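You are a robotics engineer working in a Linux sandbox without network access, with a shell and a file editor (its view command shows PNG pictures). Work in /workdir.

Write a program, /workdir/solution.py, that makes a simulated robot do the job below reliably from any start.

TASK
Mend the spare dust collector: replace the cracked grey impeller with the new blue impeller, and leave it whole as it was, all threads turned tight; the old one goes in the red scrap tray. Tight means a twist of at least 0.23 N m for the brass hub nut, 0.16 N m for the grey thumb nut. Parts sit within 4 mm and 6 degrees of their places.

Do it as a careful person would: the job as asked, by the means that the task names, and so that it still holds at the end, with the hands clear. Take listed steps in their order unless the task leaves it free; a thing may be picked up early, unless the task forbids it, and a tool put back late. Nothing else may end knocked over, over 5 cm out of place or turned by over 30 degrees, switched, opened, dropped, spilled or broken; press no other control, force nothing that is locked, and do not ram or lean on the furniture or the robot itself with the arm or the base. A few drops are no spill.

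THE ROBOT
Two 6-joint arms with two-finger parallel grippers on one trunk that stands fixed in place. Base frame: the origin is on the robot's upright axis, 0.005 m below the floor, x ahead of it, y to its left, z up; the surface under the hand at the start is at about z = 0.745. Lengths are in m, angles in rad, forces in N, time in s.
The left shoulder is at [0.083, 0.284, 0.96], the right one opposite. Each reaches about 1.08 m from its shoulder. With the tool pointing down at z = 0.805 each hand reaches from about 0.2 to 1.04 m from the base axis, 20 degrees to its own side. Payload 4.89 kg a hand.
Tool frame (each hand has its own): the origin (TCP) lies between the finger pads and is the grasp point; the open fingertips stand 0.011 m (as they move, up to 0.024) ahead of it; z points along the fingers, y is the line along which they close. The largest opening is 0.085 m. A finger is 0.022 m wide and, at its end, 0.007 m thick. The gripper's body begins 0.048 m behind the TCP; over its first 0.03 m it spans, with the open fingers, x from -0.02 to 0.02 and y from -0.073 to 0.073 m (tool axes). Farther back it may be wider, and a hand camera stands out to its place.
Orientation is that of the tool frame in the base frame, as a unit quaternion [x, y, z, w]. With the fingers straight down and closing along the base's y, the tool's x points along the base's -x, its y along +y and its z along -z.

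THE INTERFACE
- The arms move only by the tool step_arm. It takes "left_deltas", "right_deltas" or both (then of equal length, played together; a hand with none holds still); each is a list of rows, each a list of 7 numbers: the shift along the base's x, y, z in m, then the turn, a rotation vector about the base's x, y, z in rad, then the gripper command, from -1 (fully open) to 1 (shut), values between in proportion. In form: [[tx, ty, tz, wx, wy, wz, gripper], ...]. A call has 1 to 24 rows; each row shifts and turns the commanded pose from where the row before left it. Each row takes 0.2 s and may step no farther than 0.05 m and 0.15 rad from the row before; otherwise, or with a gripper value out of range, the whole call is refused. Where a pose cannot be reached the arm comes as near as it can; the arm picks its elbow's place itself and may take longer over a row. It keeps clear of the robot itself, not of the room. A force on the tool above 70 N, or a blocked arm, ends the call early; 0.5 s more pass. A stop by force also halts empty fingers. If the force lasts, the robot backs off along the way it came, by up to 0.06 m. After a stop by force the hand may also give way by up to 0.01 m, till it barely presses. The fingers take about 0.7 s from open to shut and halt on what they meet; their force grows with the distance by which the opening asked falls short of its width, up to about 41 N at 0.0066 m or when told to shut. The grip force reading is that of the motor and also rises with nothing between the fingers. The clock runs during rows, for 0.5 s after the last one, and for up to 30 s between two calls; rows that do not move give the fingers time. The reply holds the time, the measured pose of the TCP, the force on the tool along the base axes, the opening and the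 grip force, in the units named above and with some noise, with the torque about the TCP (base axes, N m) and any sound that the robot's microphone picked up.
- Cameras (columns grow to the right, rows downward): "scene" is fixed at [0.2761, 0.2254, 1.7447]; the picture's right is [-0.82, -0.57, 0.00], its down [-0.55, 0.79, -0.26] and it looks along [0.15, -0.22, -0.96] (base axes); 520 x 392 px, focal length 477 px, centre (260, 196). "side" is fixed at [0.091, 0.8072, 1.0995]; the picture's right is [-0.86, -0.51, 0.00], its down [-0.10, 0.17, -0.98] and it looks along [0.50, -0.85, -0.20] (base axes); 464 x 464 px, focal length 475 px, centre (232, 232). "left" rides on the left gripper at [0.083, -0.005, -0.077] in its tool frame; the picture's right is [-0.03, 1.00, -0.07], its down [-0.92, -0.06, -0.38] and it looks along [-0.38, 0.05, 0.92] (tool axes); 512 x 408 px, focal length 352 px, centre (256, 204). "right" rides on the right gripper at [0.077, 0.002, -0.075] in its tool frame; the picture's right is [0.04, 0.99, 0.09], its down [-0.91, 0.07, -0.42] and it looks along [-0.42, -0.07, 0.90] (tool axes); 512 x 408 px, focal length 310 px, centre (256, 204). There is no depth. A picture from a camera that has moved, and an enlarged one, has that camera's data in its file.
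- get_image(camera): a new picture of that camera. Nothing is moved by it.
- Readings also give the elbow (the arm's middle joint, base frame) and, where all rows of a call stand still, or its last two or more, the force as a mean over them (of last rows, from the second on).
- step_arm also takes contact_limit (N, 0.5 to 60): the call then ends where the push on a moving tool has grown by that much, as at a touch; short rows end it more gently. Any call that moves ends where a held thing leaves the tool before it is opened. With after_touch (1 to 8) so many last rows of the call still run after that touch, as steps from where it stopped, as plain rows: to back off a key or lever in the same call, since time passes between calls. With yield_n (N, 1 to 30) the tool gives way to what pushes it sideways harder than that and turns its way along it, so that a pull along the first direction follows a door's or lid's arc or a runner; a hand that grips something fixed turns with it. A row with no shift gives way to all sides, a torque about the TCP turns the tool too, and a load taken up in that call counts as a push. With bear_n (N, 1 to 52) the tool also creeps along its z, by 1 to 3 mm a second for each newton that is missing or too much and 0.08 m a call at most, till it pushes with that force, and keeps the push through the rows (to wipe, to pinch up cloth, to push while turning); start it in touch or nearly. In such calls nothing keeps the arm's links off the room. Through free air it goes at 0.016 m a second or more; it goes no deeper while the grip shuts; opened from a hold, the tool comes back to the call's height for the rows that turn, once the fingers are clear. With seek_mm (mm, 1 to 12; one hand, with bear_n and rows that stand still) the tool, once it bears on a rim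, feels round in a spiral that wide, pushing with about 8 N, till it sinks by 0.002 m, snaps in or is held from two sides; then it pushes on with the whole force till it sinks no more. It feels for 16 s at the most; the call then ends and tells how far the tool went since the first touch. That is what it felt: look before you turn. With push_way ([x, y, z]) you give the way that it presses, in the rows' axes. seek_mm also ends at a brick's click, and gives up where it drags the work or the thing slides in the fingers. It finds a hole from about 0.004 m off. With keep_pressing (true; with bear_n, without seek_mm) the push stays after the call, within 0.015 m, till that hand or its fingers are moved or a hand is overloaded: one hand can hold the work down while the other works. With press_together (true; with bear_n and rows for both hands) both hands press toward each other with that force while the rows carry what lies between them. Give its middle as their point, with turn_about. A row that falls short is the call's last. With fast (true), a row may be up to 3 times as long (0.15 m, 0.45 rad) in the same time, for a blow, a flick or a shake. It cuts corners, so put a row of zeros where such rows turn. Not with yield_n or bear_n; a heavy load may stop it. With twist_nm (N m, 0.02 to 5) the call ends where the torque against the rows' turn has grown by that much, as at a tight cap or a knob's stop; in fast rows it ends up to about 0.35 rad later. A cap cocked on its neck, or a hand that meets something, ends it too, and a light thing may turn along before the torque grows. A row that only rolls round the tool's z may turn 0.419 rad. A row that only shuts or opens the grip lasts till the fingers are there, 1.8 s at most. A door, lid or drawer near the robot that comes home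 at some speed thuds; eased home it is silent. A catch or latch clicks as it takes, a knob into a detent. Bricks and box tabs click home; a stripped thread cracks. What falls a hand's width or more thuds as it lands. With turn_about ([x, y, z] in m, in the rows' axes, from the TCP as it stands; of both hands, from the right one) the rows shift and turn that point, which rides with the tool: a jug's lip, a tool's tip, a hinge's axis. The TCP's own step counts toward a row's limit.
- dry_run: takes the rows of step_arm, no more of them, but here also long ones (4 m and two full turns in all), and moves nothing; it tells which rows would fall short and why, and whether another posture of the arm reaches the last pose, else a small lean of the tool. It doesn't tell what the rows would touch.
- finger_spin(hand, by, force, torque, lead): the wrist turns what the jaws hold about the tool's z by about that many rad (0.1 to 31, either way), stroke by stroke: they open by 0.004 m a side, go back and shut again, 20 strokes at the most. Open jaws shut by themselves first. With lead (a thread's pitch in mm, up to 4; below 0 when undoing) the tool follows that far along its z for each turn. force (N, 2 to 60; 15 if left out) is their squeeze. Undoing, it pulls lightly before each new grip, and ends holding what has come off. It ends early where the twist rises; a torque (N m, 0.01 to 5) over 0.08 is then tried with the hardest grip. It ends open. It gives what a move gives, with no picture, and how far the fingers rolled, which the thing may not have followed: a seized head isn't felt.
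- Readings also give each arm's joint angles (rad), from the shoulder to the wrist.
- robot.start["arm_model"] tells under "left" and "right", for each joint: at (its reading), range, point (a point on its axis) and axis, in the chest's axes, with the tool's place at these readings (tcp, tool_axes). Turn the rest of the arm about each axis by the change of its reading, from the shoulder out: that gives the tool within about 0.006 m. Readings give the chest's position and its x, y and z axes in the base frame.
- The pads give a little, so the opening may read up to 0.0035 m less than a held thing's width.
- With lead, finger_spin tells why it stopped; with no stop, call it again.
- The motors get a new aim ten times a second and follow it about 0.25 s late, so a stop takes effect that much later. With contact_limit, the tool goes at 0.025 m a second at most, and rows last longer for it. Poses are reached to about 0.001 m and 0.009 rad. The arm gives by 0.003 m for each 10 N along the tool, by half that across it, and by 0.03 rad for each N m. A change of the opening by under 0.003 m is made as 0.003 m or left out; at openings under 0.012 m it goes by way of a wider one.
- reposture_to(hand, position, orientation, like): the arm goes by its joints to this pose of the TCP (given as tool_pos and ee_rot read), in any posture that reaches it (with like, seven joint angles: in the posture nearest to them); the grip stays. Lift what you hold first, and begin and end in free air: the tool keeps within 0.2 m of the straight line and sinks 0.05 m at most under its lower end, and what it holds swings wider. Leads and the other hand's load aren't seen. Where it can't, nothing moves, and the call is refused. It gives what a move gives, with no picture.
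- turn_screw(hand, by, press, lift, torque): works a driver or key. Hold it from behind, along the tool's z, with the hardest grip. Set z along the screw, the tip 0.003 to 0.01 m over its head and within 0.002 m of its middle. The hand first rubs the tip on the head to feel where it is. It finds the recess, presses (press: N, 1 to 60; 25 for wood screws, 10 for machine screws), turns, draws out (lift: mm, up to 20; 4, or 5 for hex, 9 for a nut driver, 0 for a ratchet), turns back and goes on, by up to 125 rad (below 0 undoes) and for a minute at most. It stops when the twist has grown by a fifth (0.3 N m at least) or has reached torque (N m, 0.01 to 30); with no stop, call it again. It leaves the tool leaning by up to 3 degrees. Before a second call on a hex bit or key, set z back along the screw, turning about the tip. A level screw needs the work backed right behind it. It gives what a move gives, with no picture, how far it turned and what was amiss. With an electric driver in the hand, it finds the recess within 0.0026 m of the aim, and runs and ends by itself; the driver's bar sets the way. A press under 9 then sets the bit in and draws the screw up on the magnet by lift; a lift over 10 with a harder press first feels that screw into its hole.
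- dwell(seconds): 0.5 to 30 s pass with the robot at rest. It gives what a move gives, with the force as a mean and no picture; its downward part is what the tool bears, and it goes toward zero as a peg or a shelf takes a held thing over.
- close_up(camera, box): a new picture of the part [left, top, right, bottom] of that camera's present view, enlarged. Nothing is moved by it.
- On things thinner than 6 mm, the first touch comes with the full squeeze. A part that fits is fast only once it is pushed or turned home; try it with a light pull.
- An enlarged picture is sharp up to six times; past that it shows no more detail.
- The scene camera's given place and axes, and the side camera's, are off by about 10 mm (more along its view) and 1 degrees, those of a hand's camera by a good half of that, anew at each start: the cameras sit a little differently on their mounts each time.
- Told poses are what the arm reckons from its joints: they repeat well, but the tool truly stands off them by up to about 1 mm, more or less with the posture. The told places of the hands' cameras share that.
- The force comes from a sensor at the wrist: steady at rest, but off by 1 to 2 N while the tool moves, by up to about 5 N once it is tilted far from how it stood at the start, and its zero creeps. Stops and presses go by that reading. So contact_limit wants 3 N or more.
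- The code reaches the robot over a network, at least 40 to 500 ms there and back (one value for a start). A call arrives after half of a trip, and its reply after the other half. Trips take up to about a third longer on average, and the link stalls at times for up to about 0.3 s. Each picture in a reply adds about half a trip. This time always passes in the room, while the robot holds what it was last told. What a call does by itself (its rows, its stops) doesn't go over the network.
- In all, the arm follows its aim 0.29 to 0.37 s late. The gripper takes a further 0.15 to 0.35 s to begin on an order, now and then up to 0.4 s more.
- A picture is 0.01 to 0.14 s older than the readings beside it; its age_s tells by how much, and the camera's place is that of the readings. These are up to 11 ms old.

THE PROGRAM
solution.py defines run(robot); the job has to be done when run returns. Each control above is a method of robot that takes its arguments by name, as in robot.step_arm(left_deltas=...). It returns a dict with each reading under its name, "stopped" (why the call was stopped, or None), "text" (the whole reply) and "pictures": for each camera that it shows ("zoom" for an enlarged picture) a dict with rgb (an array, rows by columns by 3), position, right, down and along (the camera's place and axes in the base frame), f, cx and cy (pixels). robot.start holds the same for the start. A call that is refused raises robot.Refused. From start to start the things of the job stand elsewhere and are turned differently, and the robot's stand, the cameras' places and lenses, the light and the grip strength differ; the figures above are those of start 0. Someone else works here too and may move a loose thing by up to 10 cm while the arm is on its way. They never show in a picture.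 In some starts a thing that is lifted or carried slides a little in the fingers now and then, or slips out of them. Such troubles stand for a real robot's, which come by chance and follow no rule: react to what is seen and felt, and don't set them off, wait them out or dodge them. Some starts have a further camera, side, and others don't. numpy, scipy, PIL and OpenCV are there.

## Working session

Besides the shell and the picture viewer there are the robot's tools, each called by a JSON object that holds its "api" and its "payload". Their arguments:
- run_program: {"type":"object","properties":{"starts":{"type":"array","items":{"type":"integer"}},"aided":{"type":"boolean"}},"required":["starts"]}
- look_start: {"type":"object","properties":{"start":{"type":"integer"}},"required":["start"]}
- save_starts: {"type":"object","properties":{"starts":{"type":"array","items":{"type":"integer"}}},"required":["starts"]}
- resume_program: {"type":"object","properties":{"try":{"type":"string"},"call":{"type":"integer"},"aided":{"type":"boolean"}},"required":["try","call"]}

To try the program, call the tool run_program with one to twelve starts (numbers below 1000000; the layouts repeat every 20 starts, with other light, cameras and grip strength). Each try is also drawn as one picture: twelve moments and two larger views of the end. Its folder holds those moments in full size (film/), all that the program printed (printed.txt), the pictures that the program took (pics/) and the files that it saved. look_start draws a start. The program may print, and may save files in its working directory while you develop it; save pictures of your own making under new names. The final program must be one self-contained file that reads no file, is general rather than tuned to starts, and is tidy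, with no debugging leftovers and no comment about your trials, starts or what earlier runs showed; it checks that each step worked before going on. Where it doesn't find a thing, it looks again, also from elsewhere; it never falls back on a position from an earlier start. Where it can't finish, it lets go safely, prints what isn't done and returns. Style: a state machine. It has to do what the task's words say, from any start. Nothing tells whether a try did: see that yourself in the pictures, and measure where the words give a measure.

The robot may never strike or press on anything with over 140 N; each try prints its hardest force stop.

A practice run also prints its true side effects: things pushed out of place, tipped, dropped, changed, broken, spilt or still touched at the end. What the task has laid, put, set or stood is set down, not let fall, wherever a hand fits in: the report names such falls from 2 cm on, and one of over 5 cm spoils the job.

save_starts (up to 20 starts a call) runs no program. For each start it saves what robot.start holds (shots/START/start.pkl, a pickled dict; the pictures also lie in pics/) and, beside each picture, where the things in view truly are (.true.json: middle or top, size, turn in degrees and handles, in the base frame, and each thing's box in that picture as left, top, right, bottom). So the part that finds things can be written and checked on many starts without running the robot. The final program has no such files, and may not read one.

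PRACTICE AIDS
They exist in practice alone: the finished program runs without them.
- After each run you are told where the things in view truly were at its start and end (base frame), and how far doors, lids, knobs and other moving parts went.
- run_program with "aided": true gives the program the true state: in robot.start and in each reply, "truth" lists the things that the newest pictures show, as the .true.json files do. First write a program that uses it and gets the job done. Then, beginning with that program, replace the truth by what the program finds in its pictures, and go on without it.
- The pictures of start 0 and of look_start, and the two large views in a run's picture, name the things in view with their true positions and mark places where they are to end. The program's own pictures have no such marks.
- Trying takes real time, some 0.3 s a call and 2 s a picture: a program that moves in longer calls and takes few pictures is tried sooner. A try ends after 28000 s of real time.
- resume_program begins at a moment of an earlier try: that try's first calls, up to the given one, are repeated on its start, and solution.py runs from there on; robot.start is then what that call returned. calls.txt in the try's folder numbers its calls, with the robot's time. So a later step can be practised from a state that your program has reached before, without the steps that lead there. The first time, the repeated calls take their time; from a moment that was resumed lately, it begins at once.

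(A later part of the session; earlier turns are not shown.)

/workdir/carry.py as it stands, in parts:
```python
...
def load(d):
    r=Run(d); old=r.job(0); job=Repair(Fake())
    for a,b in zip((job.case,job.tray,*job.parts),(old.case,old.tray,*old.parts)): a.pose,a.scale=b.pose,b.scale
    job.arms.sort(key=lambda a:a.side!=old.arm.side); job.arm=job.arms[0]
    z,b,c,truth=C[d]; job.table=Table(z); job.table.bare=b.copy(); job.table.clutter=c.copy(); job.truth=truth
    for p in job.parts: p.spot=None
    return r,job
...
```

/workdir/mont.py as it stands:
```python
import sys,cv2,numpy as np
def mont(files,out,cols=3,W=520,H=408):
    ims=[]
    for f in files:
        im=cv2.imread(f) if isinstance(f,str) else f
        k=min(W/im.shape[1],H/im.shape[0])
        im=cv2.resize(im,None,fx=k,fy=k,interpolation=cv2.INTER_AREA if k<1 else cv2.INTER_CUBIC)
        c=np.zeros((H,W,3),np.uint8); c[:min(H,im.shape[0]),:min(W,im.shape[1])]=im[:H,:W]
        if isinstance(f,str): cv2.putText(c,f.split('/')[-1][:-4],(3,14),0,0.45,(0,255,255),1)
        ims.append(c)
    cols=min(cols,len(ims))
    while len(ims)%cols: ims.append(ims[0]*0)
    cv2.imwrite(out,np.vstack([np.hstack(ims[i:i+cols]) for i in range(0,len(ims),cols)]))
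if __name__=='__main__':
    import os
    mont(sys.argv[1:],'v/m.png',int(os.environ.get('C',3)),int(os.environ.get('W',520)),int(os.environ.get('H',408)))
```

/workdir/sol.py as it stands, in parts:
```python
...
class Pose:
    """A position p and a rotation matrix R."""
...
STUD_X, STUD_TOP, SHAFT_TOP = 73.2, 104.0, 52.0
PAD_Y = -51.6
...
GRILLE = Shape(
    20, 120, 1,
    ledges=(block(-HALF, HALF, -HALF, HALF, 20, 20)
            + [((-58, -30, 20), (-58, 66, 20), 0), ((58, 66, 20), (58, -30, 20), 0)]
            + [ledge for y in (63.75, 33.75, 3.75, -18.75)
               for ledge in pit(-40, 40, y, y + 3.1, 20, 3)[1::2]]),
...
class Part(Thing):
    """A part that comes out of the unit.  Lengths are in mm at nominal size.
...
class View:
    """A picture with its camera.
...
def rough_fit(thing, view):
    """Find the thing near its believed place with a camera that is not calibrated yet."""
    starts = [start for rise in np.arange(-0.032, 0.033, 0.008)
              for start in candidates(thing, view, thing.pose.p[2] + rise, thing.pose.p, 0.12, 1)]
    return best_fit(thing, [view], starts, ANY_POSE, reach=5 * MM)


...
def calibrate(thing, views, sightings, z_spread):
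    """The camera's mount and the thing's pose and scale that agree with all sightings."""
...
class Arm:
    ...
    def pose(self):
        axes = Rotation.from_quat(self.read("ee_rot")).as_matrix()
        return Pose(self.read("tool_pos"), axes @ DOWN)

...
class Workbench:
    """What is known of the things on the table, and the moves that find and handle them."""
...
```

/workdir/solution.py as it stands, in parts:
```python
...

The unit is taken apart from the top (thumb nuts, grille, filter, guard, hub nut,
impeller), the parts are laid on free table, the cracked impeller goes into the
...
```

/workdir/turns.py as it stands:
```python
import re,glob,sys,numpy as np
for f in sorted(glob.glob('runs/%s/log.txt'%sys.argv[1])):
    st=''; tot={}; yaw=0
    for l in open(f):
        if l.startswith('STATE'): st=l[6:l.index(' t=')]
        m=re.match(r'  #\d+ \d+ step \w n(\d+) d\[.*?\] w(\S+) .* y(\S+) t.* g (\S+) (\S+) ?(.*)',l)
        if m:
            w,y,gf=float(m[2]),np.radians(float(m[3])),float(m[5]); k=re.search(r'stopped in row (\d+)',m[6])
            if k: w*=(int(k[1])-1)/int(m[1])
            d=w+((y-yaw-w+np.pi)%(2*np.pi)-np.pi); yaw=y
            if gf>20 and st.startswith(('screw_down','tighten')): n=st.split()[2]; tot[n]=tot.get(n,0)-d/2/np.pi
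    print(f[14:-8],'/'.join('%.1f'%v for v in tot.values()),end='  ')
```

```bash
cd /workdir && cp v/solution_025.py solution.py; grep -h "^TIGHT" /dev/null; for d in runs/026_*; do echo "${d#runs/026_start} $(grep '^TIGHT' $d/log.txt | sed 's/TIGHT //; s/ thumb nut//; s/ nut//' | tr '\n' '|')"; done | cut -c1-330; python3 turns.py '026_*' | cut -c1-200
```

```text
199 hub True -3 33 39 52 62 64|second True 15 22 27 32 36|first True -6 15 12 19 21 22 6 28 56 64|
202 hub True 23 28 33 28 36 31 25 15 16 24 33 28 28 25 23 31 34 42|second True 30 43 36 35|first True 17 21 22 27 31 30 28 28|
203 hub True 18 26 35 40 37 35|second True 4 15 16 17 28 24 30|first True 8 12 17 20 22 30 31|
204 hub True 23 31 42 45 49|second True 12 13 19 19 23 37 42 43|first True 14 18 27 32 39 43|
205 hub True 20 15 43 37 42 76|second True 3 11 7 6 28 30 33 36 40|first True 9 10 17 26 27 26 37 41|
206 hub True 17 34 38 46 44 46|second True 9 6 15 12 24 28 36 35|first True 17 21 26 31 39 44|
207 hub True 22 33 44 56 54|second True 6 7 23 30 23 39 38|first True 9 18 22 33 28 32 53|
208 hub True 26 32 32 24 25 20 18 14 30 30 28 25 24 28 36 38 34 36|second True 6 10 13 18 19 22 28 28 25|first True 16 17 22 30 28 27 39|
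209 hub False 9 14 19 24 28 28 22 15 10 -1 11 16 25 23 20 16 16 28|hub False 16 16 11 14 25 32 27 15 18 13 12 18 30 25 24 17 13 20|hub True 17 14 14 6 22 28 28 23 12 14 11 16 23 24 24 16 14 23|second False -1 0 1 0 -2 0 -1 0 -2 3 4 5 5 10 11 13 18 17|second True 21 15 11 16 17 22 28 27 31 23|first True 6 7 11 12 18 15 18 19 27 2
210 hub True 18 4 20 46 31 50 53|second True 10 2 7 17 17 31 35 43|first True -7 6 21 1 30 38 35 27|
211 hub True 21 -4 19 22 35 69 76|second True 13 -4 8 5 25 15 30 23 50 55|first True 15 14 19 6 25 5 28 55 55|
212 hub True -4 9 37 55 37 43|second True 16 11 8 24 38 43 50|first True 18 0 28 28 25 47 53|
199 7.0/7.0/7.0  202 6.7/6.6/6.6  203 5.9/6.0/6.0  204 6.7/6.8/6.7  205 5.2/5.2/5.2  206 5.7/5.7/5.7  207 7.2/7.2/7.2  208 7.5/7.4/7.4  209 5.8/5.5/5.3  210 5.4/5.6/5.4  211 5.8/5.8/5.8  212 5.9/5.9/5
```

```bash
cd /workdir && for s in 199 202 205 211; do echo "== $s"; grep -B3 "^Setback" runs/026_start$s/log.txt | grep -v "^--" | cut -c1-190; done
```

```text
== 199
STATE lay_down take off grille t=404 call=204 cpu=37
  #205 405 step l n1 d[0.0, 0.0, 19.1] w0.00  [0.4109, 0.3016, 0.9287] y87.7 t0.2 F [0.5, -0.5, -0.8] T [0.09, 0.11, -0.01] g 0.0299 63.0 
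  #206 407 step l n8 d[-15.9, 350.4, 0.0] w-0.01  [0.3945, 0.6524, 0.9282] y87.2 t0.3 F [0.2, 0.0, -0.3] T [0.01, 0.01, 0.0] g 0.0 35.7 heard: thud | stopped in row 8 (left hand): the held t
Setback: the left arm was stopped: stopped in row 8 (left hand): the held thing left the tool; the commanded pose is now the measured one
  #228 451 step l n11 d[0.0, 0.0, 40.0] w0.00 {'contact_limit': 7} [0.4046, 0.6492, 0.8339] y87.6 t0.2 F [0.0, -0.5, -1.0] T [0.07, 0.03, 0.0] g 0.0297 62.9 
STATE lay_down take off grille t=451 call=228 cpu=50
  #229 454 step l n6 d[-9.8, 4.1, -27.9] w-0.02 {'contact_limit': 5} [0.3959, 0.6536, 0.8082] y86.5 t0.5 F [-0.2, -0.3, -0.5] T [0.06, 0.0, 0.01] g 0.0297 62.8 stopped in row 6 (left hand): 
Setback: the grille did not come to rest where it should
  #230 456 step l n11 d[-0.3, -0.2, 40.0] w0.00 {'contact_limit': 6} [0.3955, 0.6531, 0.8481] y86.5 t0.4 F [-0.2, -0.1, -0.7] T [0.01, 0.02, -0.02] g 0.0297 62.4 
STATE lay_down take off grille t=456 call=230 cpu=51
  #231 459 step l n4 d[-150.5, 19.3, -39.2] w0.02  [0.2722, 0.6687, 0.816] y87.5 t0.7 F [0.6, 0.2, 0.3] T [0.0, 0.12, 0.0] g 0.0 50.6 stopped in row 4 (left hand): the held thing left the to
Setback: the left arm was stopped: stopped in row 4 (left hand): the held thing left the tool; the commanded pose is now the measured one
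== 202
  #220 430 step l n1 d[0.0, 0.0, 34.7] w0.00  [0.5155, 0.1229, 0.8835] y-9.8 t0.1 F [0.0, 0.9, 0.2] T [-0.13, 0.01, -0.01] g 0.0093 45.1 
  #221 432 step l n8 d[-87.2, -313.5, 0.0] w-0.00  [0.4278, -0.1907, 0.883] y-9.6 t0.2 F [0.2, 0.8, 0.3] T [-0.13, 0.04, 0.01] g 0.0093 44.9 
  #222 434 step l n22 d[0.0, -0.0, -107.7] w-0.00 {'contact_limit': 5} [0.4293, -0.1903, 0.8588] y-9.6 t0.2 F [0.1, -0.1, 1.4] T [-0.01, 0.02, 0.02] g 0.0 36.2 heard: thud | stopped in row 6
Setback: the filter slipped out of the fingers
== 205
  #229 472 step l n8 d[12.1, 343.8, 0.0] w0.00  [0.447, 0.465, 1.0334] y23.5 t0.1 F [-0.2, -0.5, -0.1] T [0.09, -0.05, 0.0] g 0.01 96.8 
  #230 473 step l n5 d[191.6, 105.0, 0.0] w0.00  [0.6397, 0.5707, 1.0339] y23.5 t0.2 F [-0.8, -0.3, 0.1] T [0.07, -0.13, 0.0] g 0.01 96.4 
  #231 479 step l n24 d[0.0, 0.0, -119.2] w-0.00 {'contact_limit': 5} [0.6391, 0.5704, 0.9138] y23.5 t0.2 F [0.0, -0.3, 1.0] T [0.05, -0.01, 0.02] g 0.0 61.3 heard: thud | stopped in row 24 
Setback: the fan guard slipped out of the fingers
  #461 903 step l n2 d[0.0, 0.0, 6.0] w0.00 {'contact_limit': 7} [0.6405, 0.5712, 0.7624] y23.5 t0.2 F [-0.4, -0.2, -0.4] T [0.03, -0.08, -0.02] g 0.01 96.6 
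STATE line_up fit fan guard t=903 call=461 cpu=61
  #462 906 step l n6 d[0.0, 0.0, 269.0] w0.00  [0.6395, 0.5708, 1.0316] y23.5 t0.2 F [-0.1, -0.4, 0.3] T [0.09, -0.02, 0.0] g 0.0 76.3 heard: thud | stopped in row 6 (left hand): the held th
Setback: the left arm was stopped: stopped in row 6 (left hand): the held thing left the tool; the commanded pose is now the measured one
  #507 988 step l n6 d[0.0, 0.0, 269.1] w0.00  [0.6405, 0.5703, 1.0316] y24.0 t0.0 F [-0.1, -0.2, -0.5] T [0.06, -0.04, -0.01] g 0.01 95.9 
  #508 990 step l n6 d[-160.2, -174.2, 0.0] w0.01  [0.4798, 0.396, 1.0309] y24.4 t0.2 F [0.2, -0.1, 0.0] T [0.04, 0.0, 0.0] g 0.01 97.0 
  #509 992 step l n7 d[-90.2, -295.4, 0.0] w0.01  [0.4092, 0.1652, 1.0316] y25.0 t0.5 F [-0.1, -0.9, 0.7] T [0.12, -0.02, 0.0] g 0.0 76.8 heard: thud | stopped in row 6 (left hand): the held
Setback: the left arm was stopped: stopped in row 6 (left hand): the held thing left the tool; the commanded pose is now the measured one
  #545 1058 step l n6 d[85.1, 250.1, 0.0] w-0.01  [0.503, 0.4779, 1.0526] y24.8 t14.8 F [1.2, -0.1, 0.4] T [0.01, 0.18, 0.0] g 0.01 96.8 
  #546 1060 step l n4 d[131.1, 90.9, 0.0] w-0.01  [0.634, 0.5683, 1.0531] y23.3 t14.7 F [1.0, 0.8, 0.4] T [-0.12, 0.15, -0.04] g 0.01 96.9 
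  #547 1065 step l n24 d[0.0, 0.0, -118.1] w0.00 {'contact_limit': 5} [0.6335, 0.5683, 0.9499] y23.3 t14.7 F [1.0, 0.6, 1.2] T [-0.11, 0.15, -0.01] g 0.0 77.3 heard: thud | stopped in row 22
Setback: the fan guard slipped out of the fingers
== 211
STATE line_up fit second thumb nut t=926 call=527 cpu=45
  #528 928 step l n3 d[0.0, 0.0, 129.4] w0.00  [0.5302, 0.081, 0.9058] y-35.0 t0.2 F [-1.6, -0.5, 0.8] T [0.07, -0.22, -0.01] g 0.0235 54.7 
  #529 929 step l n5 d[-8.6, 188.5, 0.0] w-0.02  [0.5226, 0.2611, 0.9061] y-36.5 t0.4 F [-2.0, -0.9, 0.6] T [0.13, -0.28, -0.01] g 0.0 41.8 heard: thud | stopped in row 5 (left hand): the he
Setback: the left arm was stopped: stopped in row 5 (left hand): the held thing left the tool; the commanded pose is now the measured one
  #568 991 step l n7 d[0.0, 0.0, 278.0] w0.00  [0.6134, 0.1729, 1.0943] y-3.8 t0.1 F [-1.6, -1.3, 0.8] T [0.18, -0.24, 0.01] g 0.0235 54.9 
  #569 995 step l n13 d[-78.0, -104.6, 0.0] w-0.99  [0.5355, 0.0694, 1.0945] y-65.5 t41.3 F [-0.6, -0.6, -0.8] T [0.05, 0.05, -0.04] g 0.0235 55.2 
  #570 997 step l n24 d[0.0, 0.0, -118.2] w0.00 {'contact_limit': 5} [0.5355, 0.0693, 1.052] y-65.5 t41.4 F [-0.3, -0.5, -0.4] T [-0.02, 0.06, -0.02] g 0.0 44.3 heard: thud | stopped in row 
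Setback: the second thumb nut slipped out of the fingers
```

{"api": "run_program", "payload": {"starts": [222,223,224,225,226,227,228,229,233,235,237,238]}}

```text
start 222: the program ran to its end; ended at 1446 s after 716 calls; force stops 0; side effects: none; picture: runs/027_start222/film.png
truly, at the start (base frame, m): spare dust collector case middle [0.518, 0.125, 0.785], turned -99.0 degrees; blue impeller middle [0.493, -0.042, 0.743], turned 65.0 degrees; fan guard middle [0.518, 0.125, 0.805], turned -99.0 degrees; pleated filter cassette middle [0.518, 0.125, 0.816], turned -99.0 degrees; padded grille middle [0.518, 0.125, 0.827], turned -99.0 degrees; grey thumb nut middle [0.53, 0.198, 0.834], turned -99.0 degrees; grey thumb nut middle [0.506, 0.052, 0.834], turned -99.0 degrees; red scrap tray top [0.603, -0.236, 0.737], turned 72.0 degrees; red scrap tray middle [0.603, -0.236, 0.747], turned -108.0 degrees; small spray bottle middle [0.663, 0.571, 0.845], turned -168.0 degrees; leaflet middle [0.787, 0.178, 0.87], turned -93.0 degrees
truly, at the end (base frame, m): spare dust collector case middle [0.512, 0.122, 0.785], turned -100.0 degrees; blue impeller middle [0.515, 0.124, 0.766], turned 45.0 degrees; fan guard middle [0.513, 0.122, 0.805], turned -100.0 degrees; pleated filter cassette middle [0.513, 0.123, 0.816], turned -100.0 degrees; padded grille middle [0.513, 0.121, 0.827], turned -100.0 degrees; grey thumb nut middle [0.525, 0.194, 0.834], turned 18.0 degrees; grey thumb nut middle [0.5, 0.049, 0.834], turned 34.0 degrees; cracked grey impeller middle [0.604, -0.238, 0.747], turned -72.0 degrees; red scrap tray top [0.603, -0.236, 0.737], turned 72.0 degrees
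The dust collector is mended.

start 223: the program ran to its end; ended at 1296 s after 718 calls; force stops 0; side effects: none; picture: runs/027_start223/film.png
truly, at the start (base frame, m): spare dust collector case middle [0.477, 0.14, 0.79], turned -131.0 degrees; blue impeller middle [0.367, -0.085, 0.748], turned -42.0 degrees; fan guard middle [0.477, 0.14, 0.81], turned -131.0 degrees; pleated filter cassette middle [0.477, 0.14, 0.821], turned -131.0 degrees; padded grille middle [0.477, 0.14, 0.832], turned -131.0 degrees; grey thumb nut middle [0.525, 0.196, 0.838], turned -131.0 degrees; grey thumb nut middle [0.429, 0.085, 0.838], turned -131.0 degrees; red scrap tray top [0.54, -0.189, 0.742], turned 94.0 degrees; bag of cotton pads middle [0.566, 0.427, 0.838], turned 168.0 degrees; red scrap tray middle [0.54, -0.189, 0.754], turned -86.0 degrees; leaflet middle [0.759, 0.069, 0.874], turned -89.0 degrees; dusting brush middle [0.799, 0.404, 0.798], turned -46.0 degrees
truly, at the end (base frame, m): spare dust collector case middle [0.477, 0.139, 0.79], turned -132.0 degrees; blue impeller middle [0.479, 0.137, 0.771], turned -60.0 degrees; fan guard middle [0.476, 0.139, 0.81], turned -132.0 degrees; pleated filter cassette middle [0.476, 0.14, 0.82], turned -131.0 degrees; padded grille middle [0.477, 0.138, 0.832], turned -132.0 degrees; grey thumb nut middle [0.526, 0.194, 0.838], turned -136.0 degrees; grey thumb nut middle [0.428, 0.084, 0.838], turned -138.0 degrees; cracked grey impeller middle [0.538, -0.189, 0.752], turned -140.0 degrees; red scrap tray top [0.54, -0.189, 0.742], turned 94.0 degrees; polish remover bottle middle [0.477, -0.474, 0.806], turned -23.0 degrees
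The dust collector is mended.

start 224: the program ran to its end; ended at 1399 s after 718 calls; force stops 0; side effects: none; picture: runs/027_start224/film.png
truly, at the start (base frame, m): spare dust collector case middle [0.561, 0.111, 0.784], turned -45.0 degrees; blue impeller middle [0.438, -0.217, 0.741], turned -104.0 degrees; fan guard middle [0.561, 0.111, 0.805], turned -45.0 degrees; pleated filter cassette middle [0.561, 0.111, 0.816], turned -45.0 degrees; padded grille middle [0.561, 0.111, 0.827], turned -45.0 degrees; grey thumb nut middle [0.508, 0.165, 0.834], turned -45.0 degrees; grey thumb nut middle [0.614, 0.057, 0.834], turned -45.0 degrees; red scrap tray top [0.618, -0.194, 0.735], turned 96.0 degrees; red scrap tray middle [0.618, -0.194, 0.746], turned -84.0 degrees; small spray bottle middle [0.728, -0.425, 0.843], turned 178.0 degrees; leaflet middle [0.88, -0.05, 0.871], turned -82.0 degrees
truly, at the end (base frame, m): spare dust collector case middle [0.56, 0.113, 0.784], turned -47.0 degrees; blue impeller middle [0.558, 0.111, 0.764], turned -119.0 degrees; fan guard middle [0.56, 0.113, 0.804], turned -47.0 degrees; pleated filter cassette middle [0.56, 0.114, 0.816], turned -47.0 degrees; padded grille middle [0.561, 0.113, 0.827], turned -47.0 degrees; grey thumb nut middle [0.508, 0.168, 0.834], turned 67.0 degrees; grey thumb nut middle [0.611, 0.059, 0.834], turned 82.0 degrees; cracked grey impeller middle [0.619, -0.195, 0.745], turned -66.0 degrees; red scrap tray top [0.618, -0.194, 0.735], turned 96.0 degrees
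The dust collector is mended.

start 225: the program ran to its end; ended at 1385 s after 724 calls; force stops 0; side effects: none; picture: runs/027_start225/film.png
truly, at the start (base frame, m): spare dust collector case middle [0.437, 0.123, 0.786], turned -66.0 degrees; blue impeller middle [0.347, -0.1, 0.742], turned 5.0 degrees; fan guard middle [0.437, 0.123, 0.806], turned -66.0 degrees; pleated filter cassette middle [0.437, 0.123, 0.818], turned -66.0 degrees; padded grille middle [0.437, 0.123, 0.829], turned -66.0 degrees; grey thumb nut middle [0.406, 0.193, 0.837], turned -66.0 degrees; grey thumb nut middle [0.468, 0.052, 0.837], turned -66.0 degrees; red scrap tray top [0.497, -0.24, 0.735], turned 91.0 degrees; hand gel pump bottle middle [0.472, 0.473, 0.833], turned -1.0 degrees; leaflet middle [0.699, 0.132, 0.874], turned -88.0 degrees; red scrap tray middle [0.497, -0.24, 0.747], turned -89.0 degrees; dusting brush middle [0.744, -0.308, 0.791], turned -13.0 degrees
truly, at the end (base frame, m): spare dust collector case middle [0.435, 0.123, 0.786], turned -67.0 degrees; blue impeller middle [0.438, 0.123, 0.765], turned 5.0 degrees; fan guard middle [0.435, 0.122, 0.806], turned -67.0 degrees; pleated filter cassette middle [0.436, 0.122, 0.818], turned -66.0 degrees; padded grille middle [0.435, 0.122, 0.829], turned -67.0 degrees; grey thumb nut middle [0.404, 0.194, 0.837], turned -110.0 degrees; grey thumb nut middle [0.465, 0.052, 0.837], turned -94.0 degrees; cracked grey impeller middle [0.5, -0.241, 0.746], turned -54.0 degrees; red scrap tray top [0.497, -0.24, 0.735], turned 91.0 degrees; hand gel pump bottle middle [0.472, 0.473, 0.833], turned -1.0 degrees
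Setback: the left arm was stopped: stopped in row 3 (left hand): the held thing left the tool; the commanded pose is now the measured one
The dust collector is mended.

start 226: the program ran to its end; ended at 1509 s after 829 calls; force stops 0; side effects: none; picture: runs/027_start226/film.png
truly, at the start (base frame, m): spare dust collector case middle [0.498, 0.276, 0.786], turned -70.0 degrees; blue impeller middle [0.533, 0.042, 0.744], turned 143.0 degrees; fan guard middle [0.498, 0.276, 0.806], turned -70.0 degrees; pleated filter cassette middle [0.498, 0.276, 0.817], turned -70.0 degrees; padded grille middle [0.498, 0.276, 0.828], turned -70.0 degrees; grey thumb nut middle [0.472, 0.346, 0.835], turned -70.0 degrees; grey thumb nut middle [0.524, 0.206, 0.835], turned -70.0 degrees; red scrap tray top [0.544, -0.192, 0.737], turned 94.0 degrees
truly, at the end (base frame, m): spare dust collector case middle [0.497, 0.276, 0.786], turned -71.0 degrees; blue impeller middle [0.495, 0.278, 0.766], turned 145.0 degrees; fan guard middle [0.498, 0.275, 0.806], turned -71.0 degrees; pleated filter cassette middle [0.497, 0.276, 0.817], turned -71.0 degrees; padded grille middle [0.498, 0.275, 0.828], turned -71.0 degrees; grey thumb nut middle [0.472, 0.346, 0.835], turned 23.0 degrees; grey thumb nut middle [0.522, 0.205, 0.835], turned 41.0 degrees; cracked grey impeller middle [0.543, -0.196, 0.747], turned -69.0 degrees; red scrap tray top [0.544, -0.192, 0.737], turned 94.0 degrees; small spray bottle middle [0.503, -0.48, 0.845], turned 169.0 degrees
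Setback: the fan guard slipped out of the fingers
Setback: the left arm was stopped: stopped in row 3 (left hand): the held thing left the tool; the commanded pose is now the measured one
Setback: the left arm was stopped: stopped in row 4 (left hand): the held thing left the tool; the commanded pose is now the measured one
The dust collector is mended.

start 227: the program ran to its end; ended at 1488 s after 761 calls; force stops 0; side effects: none; picture: runs/027_start227/film.png
truly, at the start (base frame, m): spare dust collector case middle [0.603, 0.147, 0.799], turned -125.0 degrees; blue impeller middle [0.486, -0.26, 0.754], turned 10.0 degrees; fan guard middle [0.603, 0.147, 0.82], turned -125.0 degrees; pleated filter cassette middle [0.603, 0.147, 0.831], turned -125.0 degrees; padded grille middle [0.603, 0.147, 0.843], turned -125.0 degrees; grey thumb nut middle [0.648, 0.21, 0.85], turned -125.0 degrees; grey thumb nut middle [0.559, 0.083, 0.85], turned -125.0 degrees; red scrap tray top [0.669, -0.241, 0.748], turned 80.0 degrees; red scrap tray middle [0.669, -0.241, 0.759], turned -100.0 degrees
truly, at the end (base frame, m): spare dust collector case middle [0.602, 0.148, 0.799], turned -125.0 degrees; blue impeller middle [0.605, 0.148, 0.778], turned 18.0 degrees; fan guard middle [0.602, 0.147, 0.82], turned -125.0 degrees; pleated filter cassette middle [0.602, 0.147, 0.831], turned -125.0 degrees; padded grille middle [0.603, 0.148, 0.843], turned -125.0 degrees; grey thumb nut middle [0.647, 0.211, 0.85], turned 119.0 degrees; grey thumb nut middle [0.557, 0.084, 0.85], turned 131.0 degrees; cracked grey impeller middle [0.666, -0.243, 0.759], turned -137.0 degrees; red scrap tray top [0.669, -0.241, 0.748], turned 80.0 degrees
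Setback: the hub nut is no longer where it was
The dust collector is mended.

start 228: the program ran to its end; ended at 1505 s after 773 calls; force stops 0; side effects: none; picture: runs/027_start228/film.png
truly, at the start (base frame, m): spare dust collector case middle [0.474, 0.152, 0.793], turned -87.0 degrees; blue impeller middle [0.5, -0.027, 0.75], turned 104.0 degrees; fan guard middle [0.474, 0.152, 0.814], turned -87.0 degrees; pleated filter cassette middle [0.474, 0.152, 0.825], turned -87.0 degrees; padded grille middle [0.474, 0.152, 0.837], turned -87.0 degrees; grey thumb nut middle [0.471, 0.229, 0.844], turned -87.0 degrees; grey thumb nut middle [0.478, 0.076, 0.844], turned -87.0 degrees; red scrap tray top [0.481, -0.298, 0.743], turned 112.0 degrees; small spray bottle middle [0.553, 0.429, 0.851], turned -94.0 degrees; hand gel pump bottle middle [0.698, 0.293, 0.841], turned -117.0 degrees; leaflet middle [0.787, -0.084, 0.872], turned -84.0 degrees; red scrap tray middle [0.481, -0.298, 0.753], turned -68.0 degrees
truly, at the end (base frame, m): spare dust collector case middle [0.473, 0.152, 0.793], turned -88.0 degrees; blue impeller middle [0.475, 0.154, 0.773], turned 55.0 degrees; fan guard middle [0.473, 0.152, 0.814], turned -88.0 degrees; pleated filter cassette middle [0.473, 0.152, 0.825], turned -88.0 degrees; padded grille middle [0.473, 0.151, 0.837], turned -88.0 degrees; grey thumb nut middle [0.471, 0.229, 0.844], turned 129.0 degrees; grey thumb nut middle [0.476, 0.076, 0.844], turned 145.0 degrees; cracked grey impeller middle [0.478, -0.301, 0.754], turned -123.0 degrees; red scrap tray top [0.481, -0.298, 0.743], turned 112.0 degrees
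Setback: the unit cannot be made out
The dust collector is mended.

start 229: the program ran to its end; ended at 1740 s after 985 calls; force stops 0; side effects: none; picture: runs/027_start229/film.png
truly, at the start (base frame, m): spare dust collector case middle [0.424, 0.166, 0.786], turned -71.0 degrees; blue impeller middle [0.377, -0.069, 0.743], turned -142.0 degrees; fan guard middle [0.424, 0.166, 0.807], turned -71.0 degrees; pleated filter cassette middle [0.424, 0.166, 0.818], turned -71.0 degrees; padded grille middle [0.424, 0.166, 0.829], turned -71.0 degrees; grey thumb nut middle [0.4, 0.237, 0.836], turned -71.0 degrees; grey thumb nut middle [0.448, 0.094, 0.836], turned -71.0 degrees; red scrap tray top [0.564, -0.205, 0.736], turned 102.0 degrees; bag of cotton pads middle [0.658, 0.538, 0.832], turned 173.0 degrees; red scrap tray middle [0.564, -0.205, 0.747], turned -78.0 degrees; leaflet middle [0.779, 0.159, 0.863], turned -70.0 degrees
truly, at the end (base frame, m): spare dust collector case middle [0.42, 0.166, 0.786], turned -70.0 degrees; blue impeller middle [0.418, 0.165, 0.766], turned -142.0 degrees; fan guard middle [0.421, 0.166, 0.807], turned -70.0 degrees; pleated filter cassette middle [0.42, 0.166, 0.818], turned -69.0 degrees; padded grille middle [0.421, 0.166, 0.83], turned -70.0 degrees; grey thumb nut middle [0.393, 0.237, 0.838], turned -32.0 degrees; grey thumb nut middle [0.446, 0.095, 0.836], turned -99.0 degrees; cracked grey impeller middle [0.566, -0.208, 0.747], turned -61.0 degrees; red scrap tray top [0.564, -0.205, 0.736], turned 102.0 degrees
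Setback: the first thumb nut does not run down its thread
Setback: the first thumb nut does not run down its thread
Setback: the first thumb nut does not run down its thread
The dust collector is mended.

start 233: the program ran to its end; ended at 1351 s after 685 calls; force stops 1, the hardest at 81 N; side effects: none; picture: runs/027_start233/film.png
truly, at the start (base frame, m): spare dust collector case middle [0.546, 0.069, 0.802], turned -70.0 degrees; blue impeller middle [0.366, 0.079, 0.758], turned -170.0 degrees; fan guard middle [0.546, 0.069, 0.823], turned -70.0 degrees; pleated filter cassette middle [0.546, 0.069, 0.834], turned -70.0 degrees; padded grille middle [0.546, 0.069, 0.846], turned -70.0 degrees; grey thumb nut middle [0.52, 0.141, 0.853], turned -70.0 degrees; grey thumb nut middle [0.572, -0.004, 0.853], turned -70.0 degrees; red scrap tray top [0.493, -0.142, 0.751], turned 99.0 degrees; polish remover bottle middle [0.581, 0.276, 0.816], turned -72.0 degrees; red scrap tray middle [0.493, -0.142, 0.762], turned -81.0 degrees; leaflet middle [0.795, 0.136, 0.88], turned -83.0 degrees
truly, at the end (base frame, m): spare dust collector case middle [0.557, 0.07, 0.802], turned -98.0 degrees; blue impeller middle [0.556, 0.073, 0.782], turned 117.0 degrees; fan guard middle [0.557, 0.07, 0.823], turned -98.0 degrees; pleated filter cassette middle [0.556, 0.07, 0.834], turned -98.0 degrees; padded grille middle [0.557, 0.07, 0.846], turned -98.0 degrees; grey thumb nut middle [0.568, 0.146, 0.853], turned 165.0 degrees; grey thumb nut middle [0.545, -0.006, 0.853], turned 161.0 degrees; cracked grey impeller middle [0.493, -0.144, 0.762], turned -63.0 degrees; red scrap tray top [0.493, -0.142, 0.751], turned 99.0 degrees
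The dust collector is mended.

start 235: the program ran to its end; ended at 1552 s after 731 calls; force stops 0; side effects: none; picture: runs/027_start235/film.png
truly, at the start (base frame, m): spare dust collector case middle [0.833, 0.166, 0.791], turned -158.0 degrees; blue impeller middle [0.745, -0.154, 0.747], turned 53.0 degrees; fan guard middle [0.833, 0.166, 0.812], turned -158.0 degrees; pleated filter cassette middle [0.833, 0.166, 0.823], turned -158.0 degrees; padded grille middle [0.833, 0.166, 0.834], turned -158.0 degrees; grey thumb nut middle [0.904, 0.196, 0.842], turned -158.0 degrees; grey thumb nut middle [0.762, 0.137, 0.842], turned -158.0 degrees; red scrap tray top [0.903, -0.158, 0.741], turned 90.0 degrees; red scrap tray middle [0.903, -0.158, 0.753], turned -90.0 degrees
truly, at the end (base frame, m): spare dust collector case middle [0.831, 0.167, 0.791], turned -158.0 degrees; blue impeller middle [0.833, 0.169, 0.771], turned 58.0 degrees; fan guard middle [0.833, 0.166, 0.812], turned -158.0 degrees; pleated filter cassette middle [0.832, 0.166, 0.823], turned -158.0 degrees; padded grille middle [0.831, 0.166, 0.834], turned -158.0 degrees; grey thumb nut middle [0.902, 0.195, 0.842], turned -110.0 degrees; grey thumb nut middle [0.76, 0.138, 0.842], turned -100.0 degrees; cracked grey impeller middle [0.899, -0.16, 0.752], turned -148.0 degrees; red scrap tray top [0.903, -0.158, 0.741], turned 90.0 degrees
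The dust collector is mended.

start 237: the program ran to its end; ended at 1294 s after 693 calls; force stops 0; side effects: none; picture: runs/027_start237/film.png
truly, at the start (base frame, m): spare dust collector case middle [0.476, 0.141, 0.786], turned -62.0 degrees; blue impeller middle [0.408, -0.091, 0.742], turned -137.0 degrees; fan guard middle [0.476, 0.141, 0.807], turned -62.0 degrees; pleated filter cassette middle [0.476, 0.141, 0.818], turned -62.0 degrees; padded grille middle [0.476, 0.141, 0.83], turned -62.0 degrees; grey thumb nut middle [0.44, 0.209, 0.837], turned -62.0 degrees; grey thumb nut middle [0.512, 0.073, 0.837], turned -62.0 degrees; red scrap tray top [0.665, -0.184, 0.735], turned 86.0 degrees; leaflet middle [0.744, 0.19, 0.865], turned -81.0 degrees; bag of cotton pads middle [0.505, 0.495, 0.831], turned 50.0 degrees; red scrap tray middle [0.665, -0.184, 0.745], turned -94.0 degrees; hand gel pump bottle middle [0.899, -0.208, 0.834], turned -117.0 degrees
truly, at the end (base frame, m): spare dust collector case middle [0.475, 0.14, 0.786], turned -62.0 degrees; blue impeller middle [0.473, 0.142, 0.766], turned 153.0 degrees; fan guard middle [0.475, 0.14, 0.807], turned -63.0 degrees; pleated filter cassette middle [0.475, 0.14, 0.818], turned -63.0 degrees; padded grille middle [0.713, 0.638, 0.752], turned -63.0 degrees; grey thumb nut middle [0.339, 0.07, 0.738], turned -24.0 degrees; grey thumb nut middle [0.298, 0.141, 0.738], turned -10.0 degrees; cracked grey impeller middle [0.665, -0.184, 0.746], turned -58.0 degrees; red scrap tray top [0.665, -0.184, 0.735], turned 86.0 degrees; bag of cotton pads middle [0.505, 0.495, 0.831], turned 50.0 degrees
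Setback: the grille does not go onto its seat
Setback: the grille did not come to rest where it should
Setback: the grille did not come to rest where it should
Setback: the grille did not come to rest where it should
Setback: the grille did not come to rest where it should
Setback: the grille did not come to rest where it should
Giving up: there is no room on the table for the grille
Not done: fit the grille
Not done: fit the second thumb nut
Not done: fit the first thumb nut
Not done: scrap the cracked impeller

start 238: the program ran to its end; ended at 1354 s after 677 calls; force stops 0; side effects: none; picture: runs/027_start238/film.png
truly, at the start (base frame, m): spare dust collector case middle [0.423, 0.149, 0.788], turned -59.0 degrees; blue impeller middle [0.382, -0.114, 0.744], turned 84.0 degrees; fan guard middle [0.423, 0.149, 0.809], turned -59.0 degrees; pleated filter cassette middle [0.423, 0.149, 0.82], turned -59.0 degrees; padded grille middle [0.423, 0.149, 0.832], turned -59.0 degrees; grey thumb nut middle [0.383, 0.214, 0.839], turned -59.0 degrees; grey thumb nut middle [0.463, 0.083, 0.839], turned -59.0 degrees; red scrap tray top [0.57, -0.147, 0.737], turned 107.0 degrees; dusting brush middle [0.565, 0.3, 0.794], turned 57.0 degrees; red scrap tray middle [0.57, -0.147, 0.748], turned -73.0 degrees; leaflet middle [0.81, 0.162, 0.875], turned -82.0 degrees
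truly, at the end (base frame, m): spare dust collector case middle [0.42, 0.147, 0.788], turned -59.0 degrees; blue impeller middle [0.421, 0.15, 0.768], turned 85.0 degrees; fan guard middle [0.422, 0.147, 0.809], turned -59.0 degrees; pleated filter cassette middle [0.421, 0.147, 0.82], turned -59.0 degrees; padded grille middle [0.42, 0.146, 0.832], turned -59.0 degrees; grey thumb nut middle [0.38, 0.213, 0.839], turned 36.0 degrees; grey thumb nut middle [0.46, 0.082, 0.839], turned 20.0 degrees; cracked grey impeller middle [0.57, -0.148, 0.748], turned -56.0 degrees; red scrap tray top [0.57, -0.147, 0.737], turned 107.0 degrees
The dust collector is mended.
```

```bash
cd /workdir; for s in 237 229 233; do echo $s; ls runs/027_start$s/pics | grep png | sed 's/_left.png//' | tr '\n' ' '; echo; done
```

```text
237
000 000_right.png 000_scene.png 000_side.png 006_scene.png 013 017 023 030 037 044 059 063 068 073 078 083 084_scene.png 087 092 094 151 155 157 216 222 224 236 241 244 258 262 265 278 284 286 334 339 342 354 359 363 365 379 386 390 392 404 464 469 471 479 491 495 497 505 520 526 529 541 572 595 609 620 629 641 652 665 677 690 709 718 
229
000 000_right.png 000_scene.png 000_side.png 006_scene.png 013 017 023 030 037 044 059 063 068 073 078 083 084_scene.png 087 093 095 1042 1046 149 153 155 208 214 216 229 235 237 250 255 258 270 276 278 329 335 338 350 355 358 360 373 382 388 390 399 460 465 467 476 487 492 494 503 515 521 524 533 546 552 554 564 626 629 631 641 683 685 688 690 732 734 736 745 788 790 793 795 836 838 840 852 860 868 879 922 924 927 929 969 971 973 982 
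233
000 000_right.png 000_scene.png 000_side.png 006_scene.png 014 018 023 030 037 044 060 063 068 073 078 083 084_scene.png 087 092 094 150 154 156 211 218 220 234 239 242 258 262 265 280 285 288 335 340 343 353 358 362 364 375 381 385 388 398 464 470 472 483 493 498 501 510 525 530 533 543 556 561 563 574 647 650 653 656 658 671 736 741 
```

View /workdir/runs/027_start237/film.png

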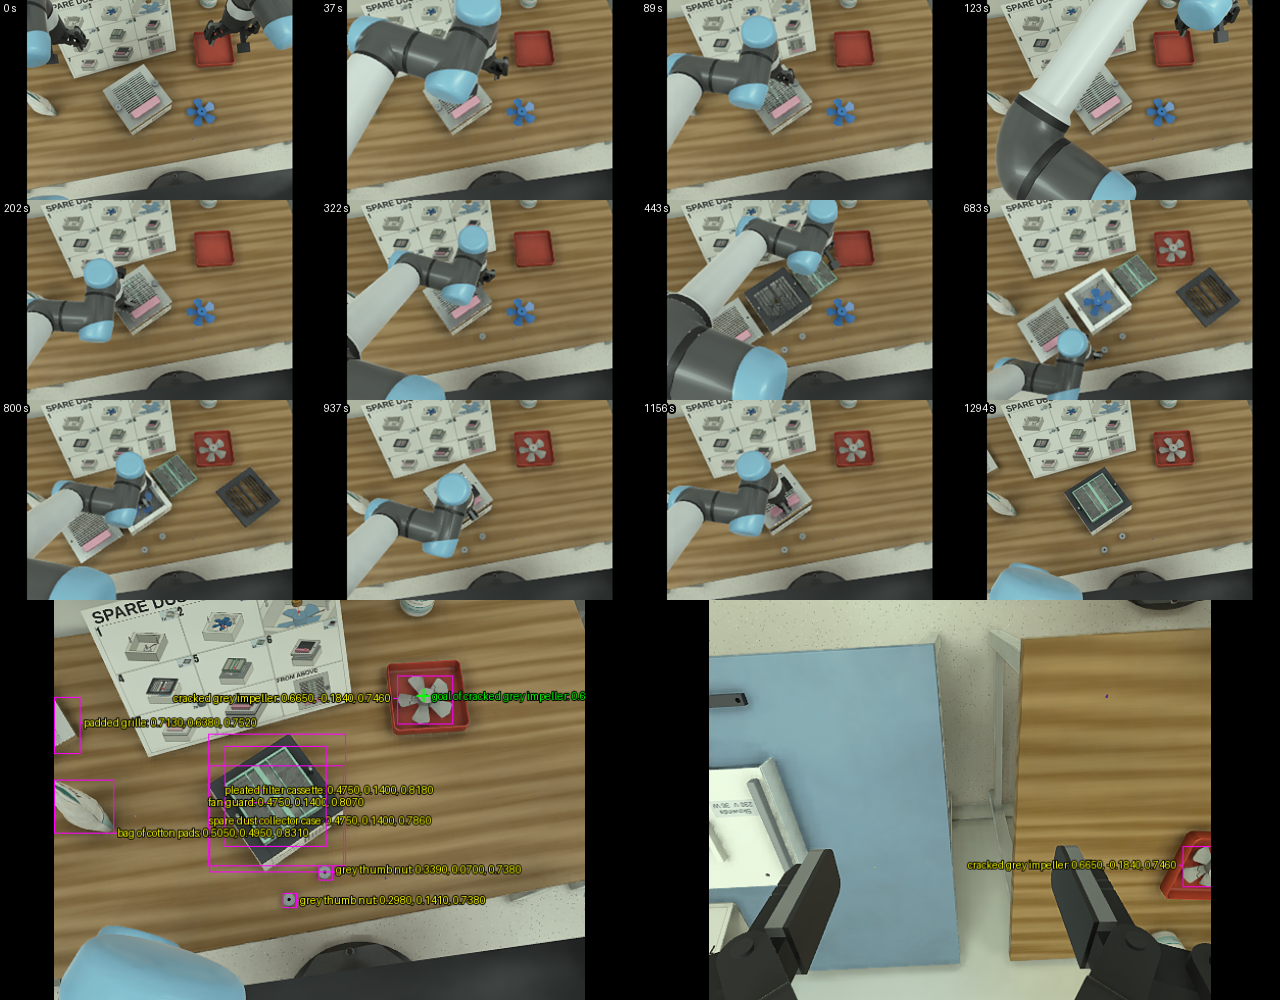

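```bash
cd /workdir && P=runs/027_start237/pics; C=3 W=426 H=340 python3 mont.py $P/{529,541,572,595,620,641,665,709,718}_left.png
```

```text
(no output)
```

View /workdir/v/m.png

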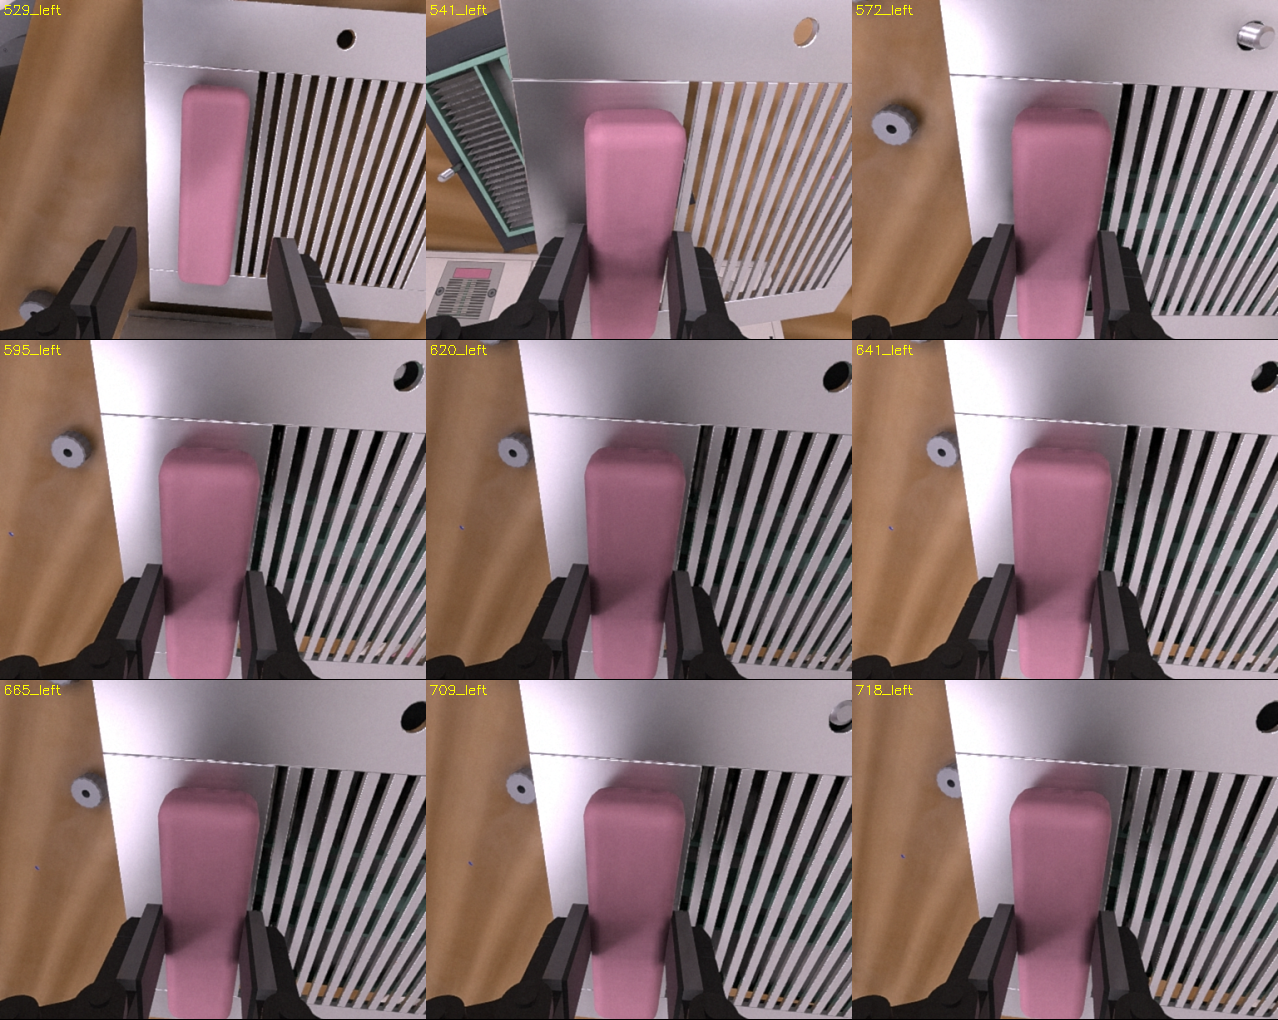

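```bash
cd /workdir && cat runs/027_start237/pics/541_left.json; echo; sed -n '485,560p' runs/027_start237/calls.txt | awk '{printf "%s:%s%s ", $1,$2,($4=="get_image"?"(PIC)":"")}'; cat > off.py <<'EOF'
import json,glob,sys,re
from sol import *
from PIL import Image
np.set_printoptions(precision=4, suppress=True, linewidth=200)
def pic(run,n,cam='left'):
    d=json.load(open('runs/%s/pics/%03d_%s.json'%(run,n,cam))); d['rgb']=np.array(Image.open('runs/%s/pics/%03d_%s.png'%(run,n,cam)).convert('RGB')); return d
def nums(run): return sorted(int(f.split('/')[-1].split('_')[0]) for f in glob.glob('runs/%s/pics/*_left.png'%run))
def calib(run,p,yaw):
    g=Workbench.__new__(Workbench); gr=Part("grille", GRILLE, (0, 74.2), STUD_TOP, (PAD_Y, 22, 0), 29, 20); gr.pose=Pose(p,yaw=yaw)
    views=[View(pic(run,n),np.zeros(6)) for n in nums(run)[1:7]]
    S=[rough_fit(gr,v) for v in views]; views=[v for v,s in zip(views,S) if s]; S=[s for s in S if s]
    r=calibrate(gr,views,S,0.02); gr.scale=r.scale; gr.pose=r.pose
    return gr,views,S,r
EOF
python3 - <<'EOF'
from off import *
print(pic('027_start237',0).keys())
gr,views,S,r=calib('027_start237',[0.476,0.141,0.81],np.radians(-62))
print(r.pose.p,np.degrees(r.pose.yaw),r.scale,r.mount,r.support)
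EOF
```

```text
{"position": [0.3895, 0.1968, 1.0342], "right": [-0.1555, 0.9874, -0.0276], "down": [0.8979, 0.153, 0.4128], "along": [0.4118, 0.0394, -0.9104], "f": 368.4, "cx": 256.0, "cy": 204.0, "age_s": 0.026}
485:911.0 486:912.3 487:913.8 488:916.4 489:917.6 490:917.7(PIC) 491:921.2 492:922.2 493:923.8 494:924.8 495:926.7 496:930.1 497:931.0 498:932.2 499:935.6 500:936.6 501:937.7 502:941.1 503:942.1 504:943.7 505:947.1 506:948.1 507:949.2 508:952.6 509:953.6 510:954.9 511:958.3 512:959.3 513:960.4 514:963.8 515:964.8 516:966.0 517:969.4 518:970.4 519:971.2 520:971.4(PIC) 521:973.5 522:974.5 523:975.5 524:976.5 525:977.5 526:980.3 527:983.7 528:984.7 529:985.9 530:989.3 531:990.3 532:991.4 533:994.8 534:995.8 535:997.0 536:1000.5 537:1001.5 538:1002.6 539:1006.0 540:1007.0 541:1008.2 542:1008.4(PIC) 543:1010.2 544:1011.2 545:1012.2 546:1015.2 547:1018.6 548:1019.6 549:1020.8 550:1024.2 551:1025.2 552:1026.3 553:1029.7 554:1030.7 555:1031.9 556:1032.0(PIC) 557:1033.9 558:1035.0 559:1038.1 560:1041.5 dict_keys(['position', 'right', 'down', 'along', 'f', 'cx', 'cy', 'age_s', 'rgb'])
[0.477  0.1411 0.8195] -62.10568752055492 1.0523417772983794 [ 0.0011  0.0047 -0.0028 -0.0041  0.0035 -0.0187] 0.9183258837870785
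```

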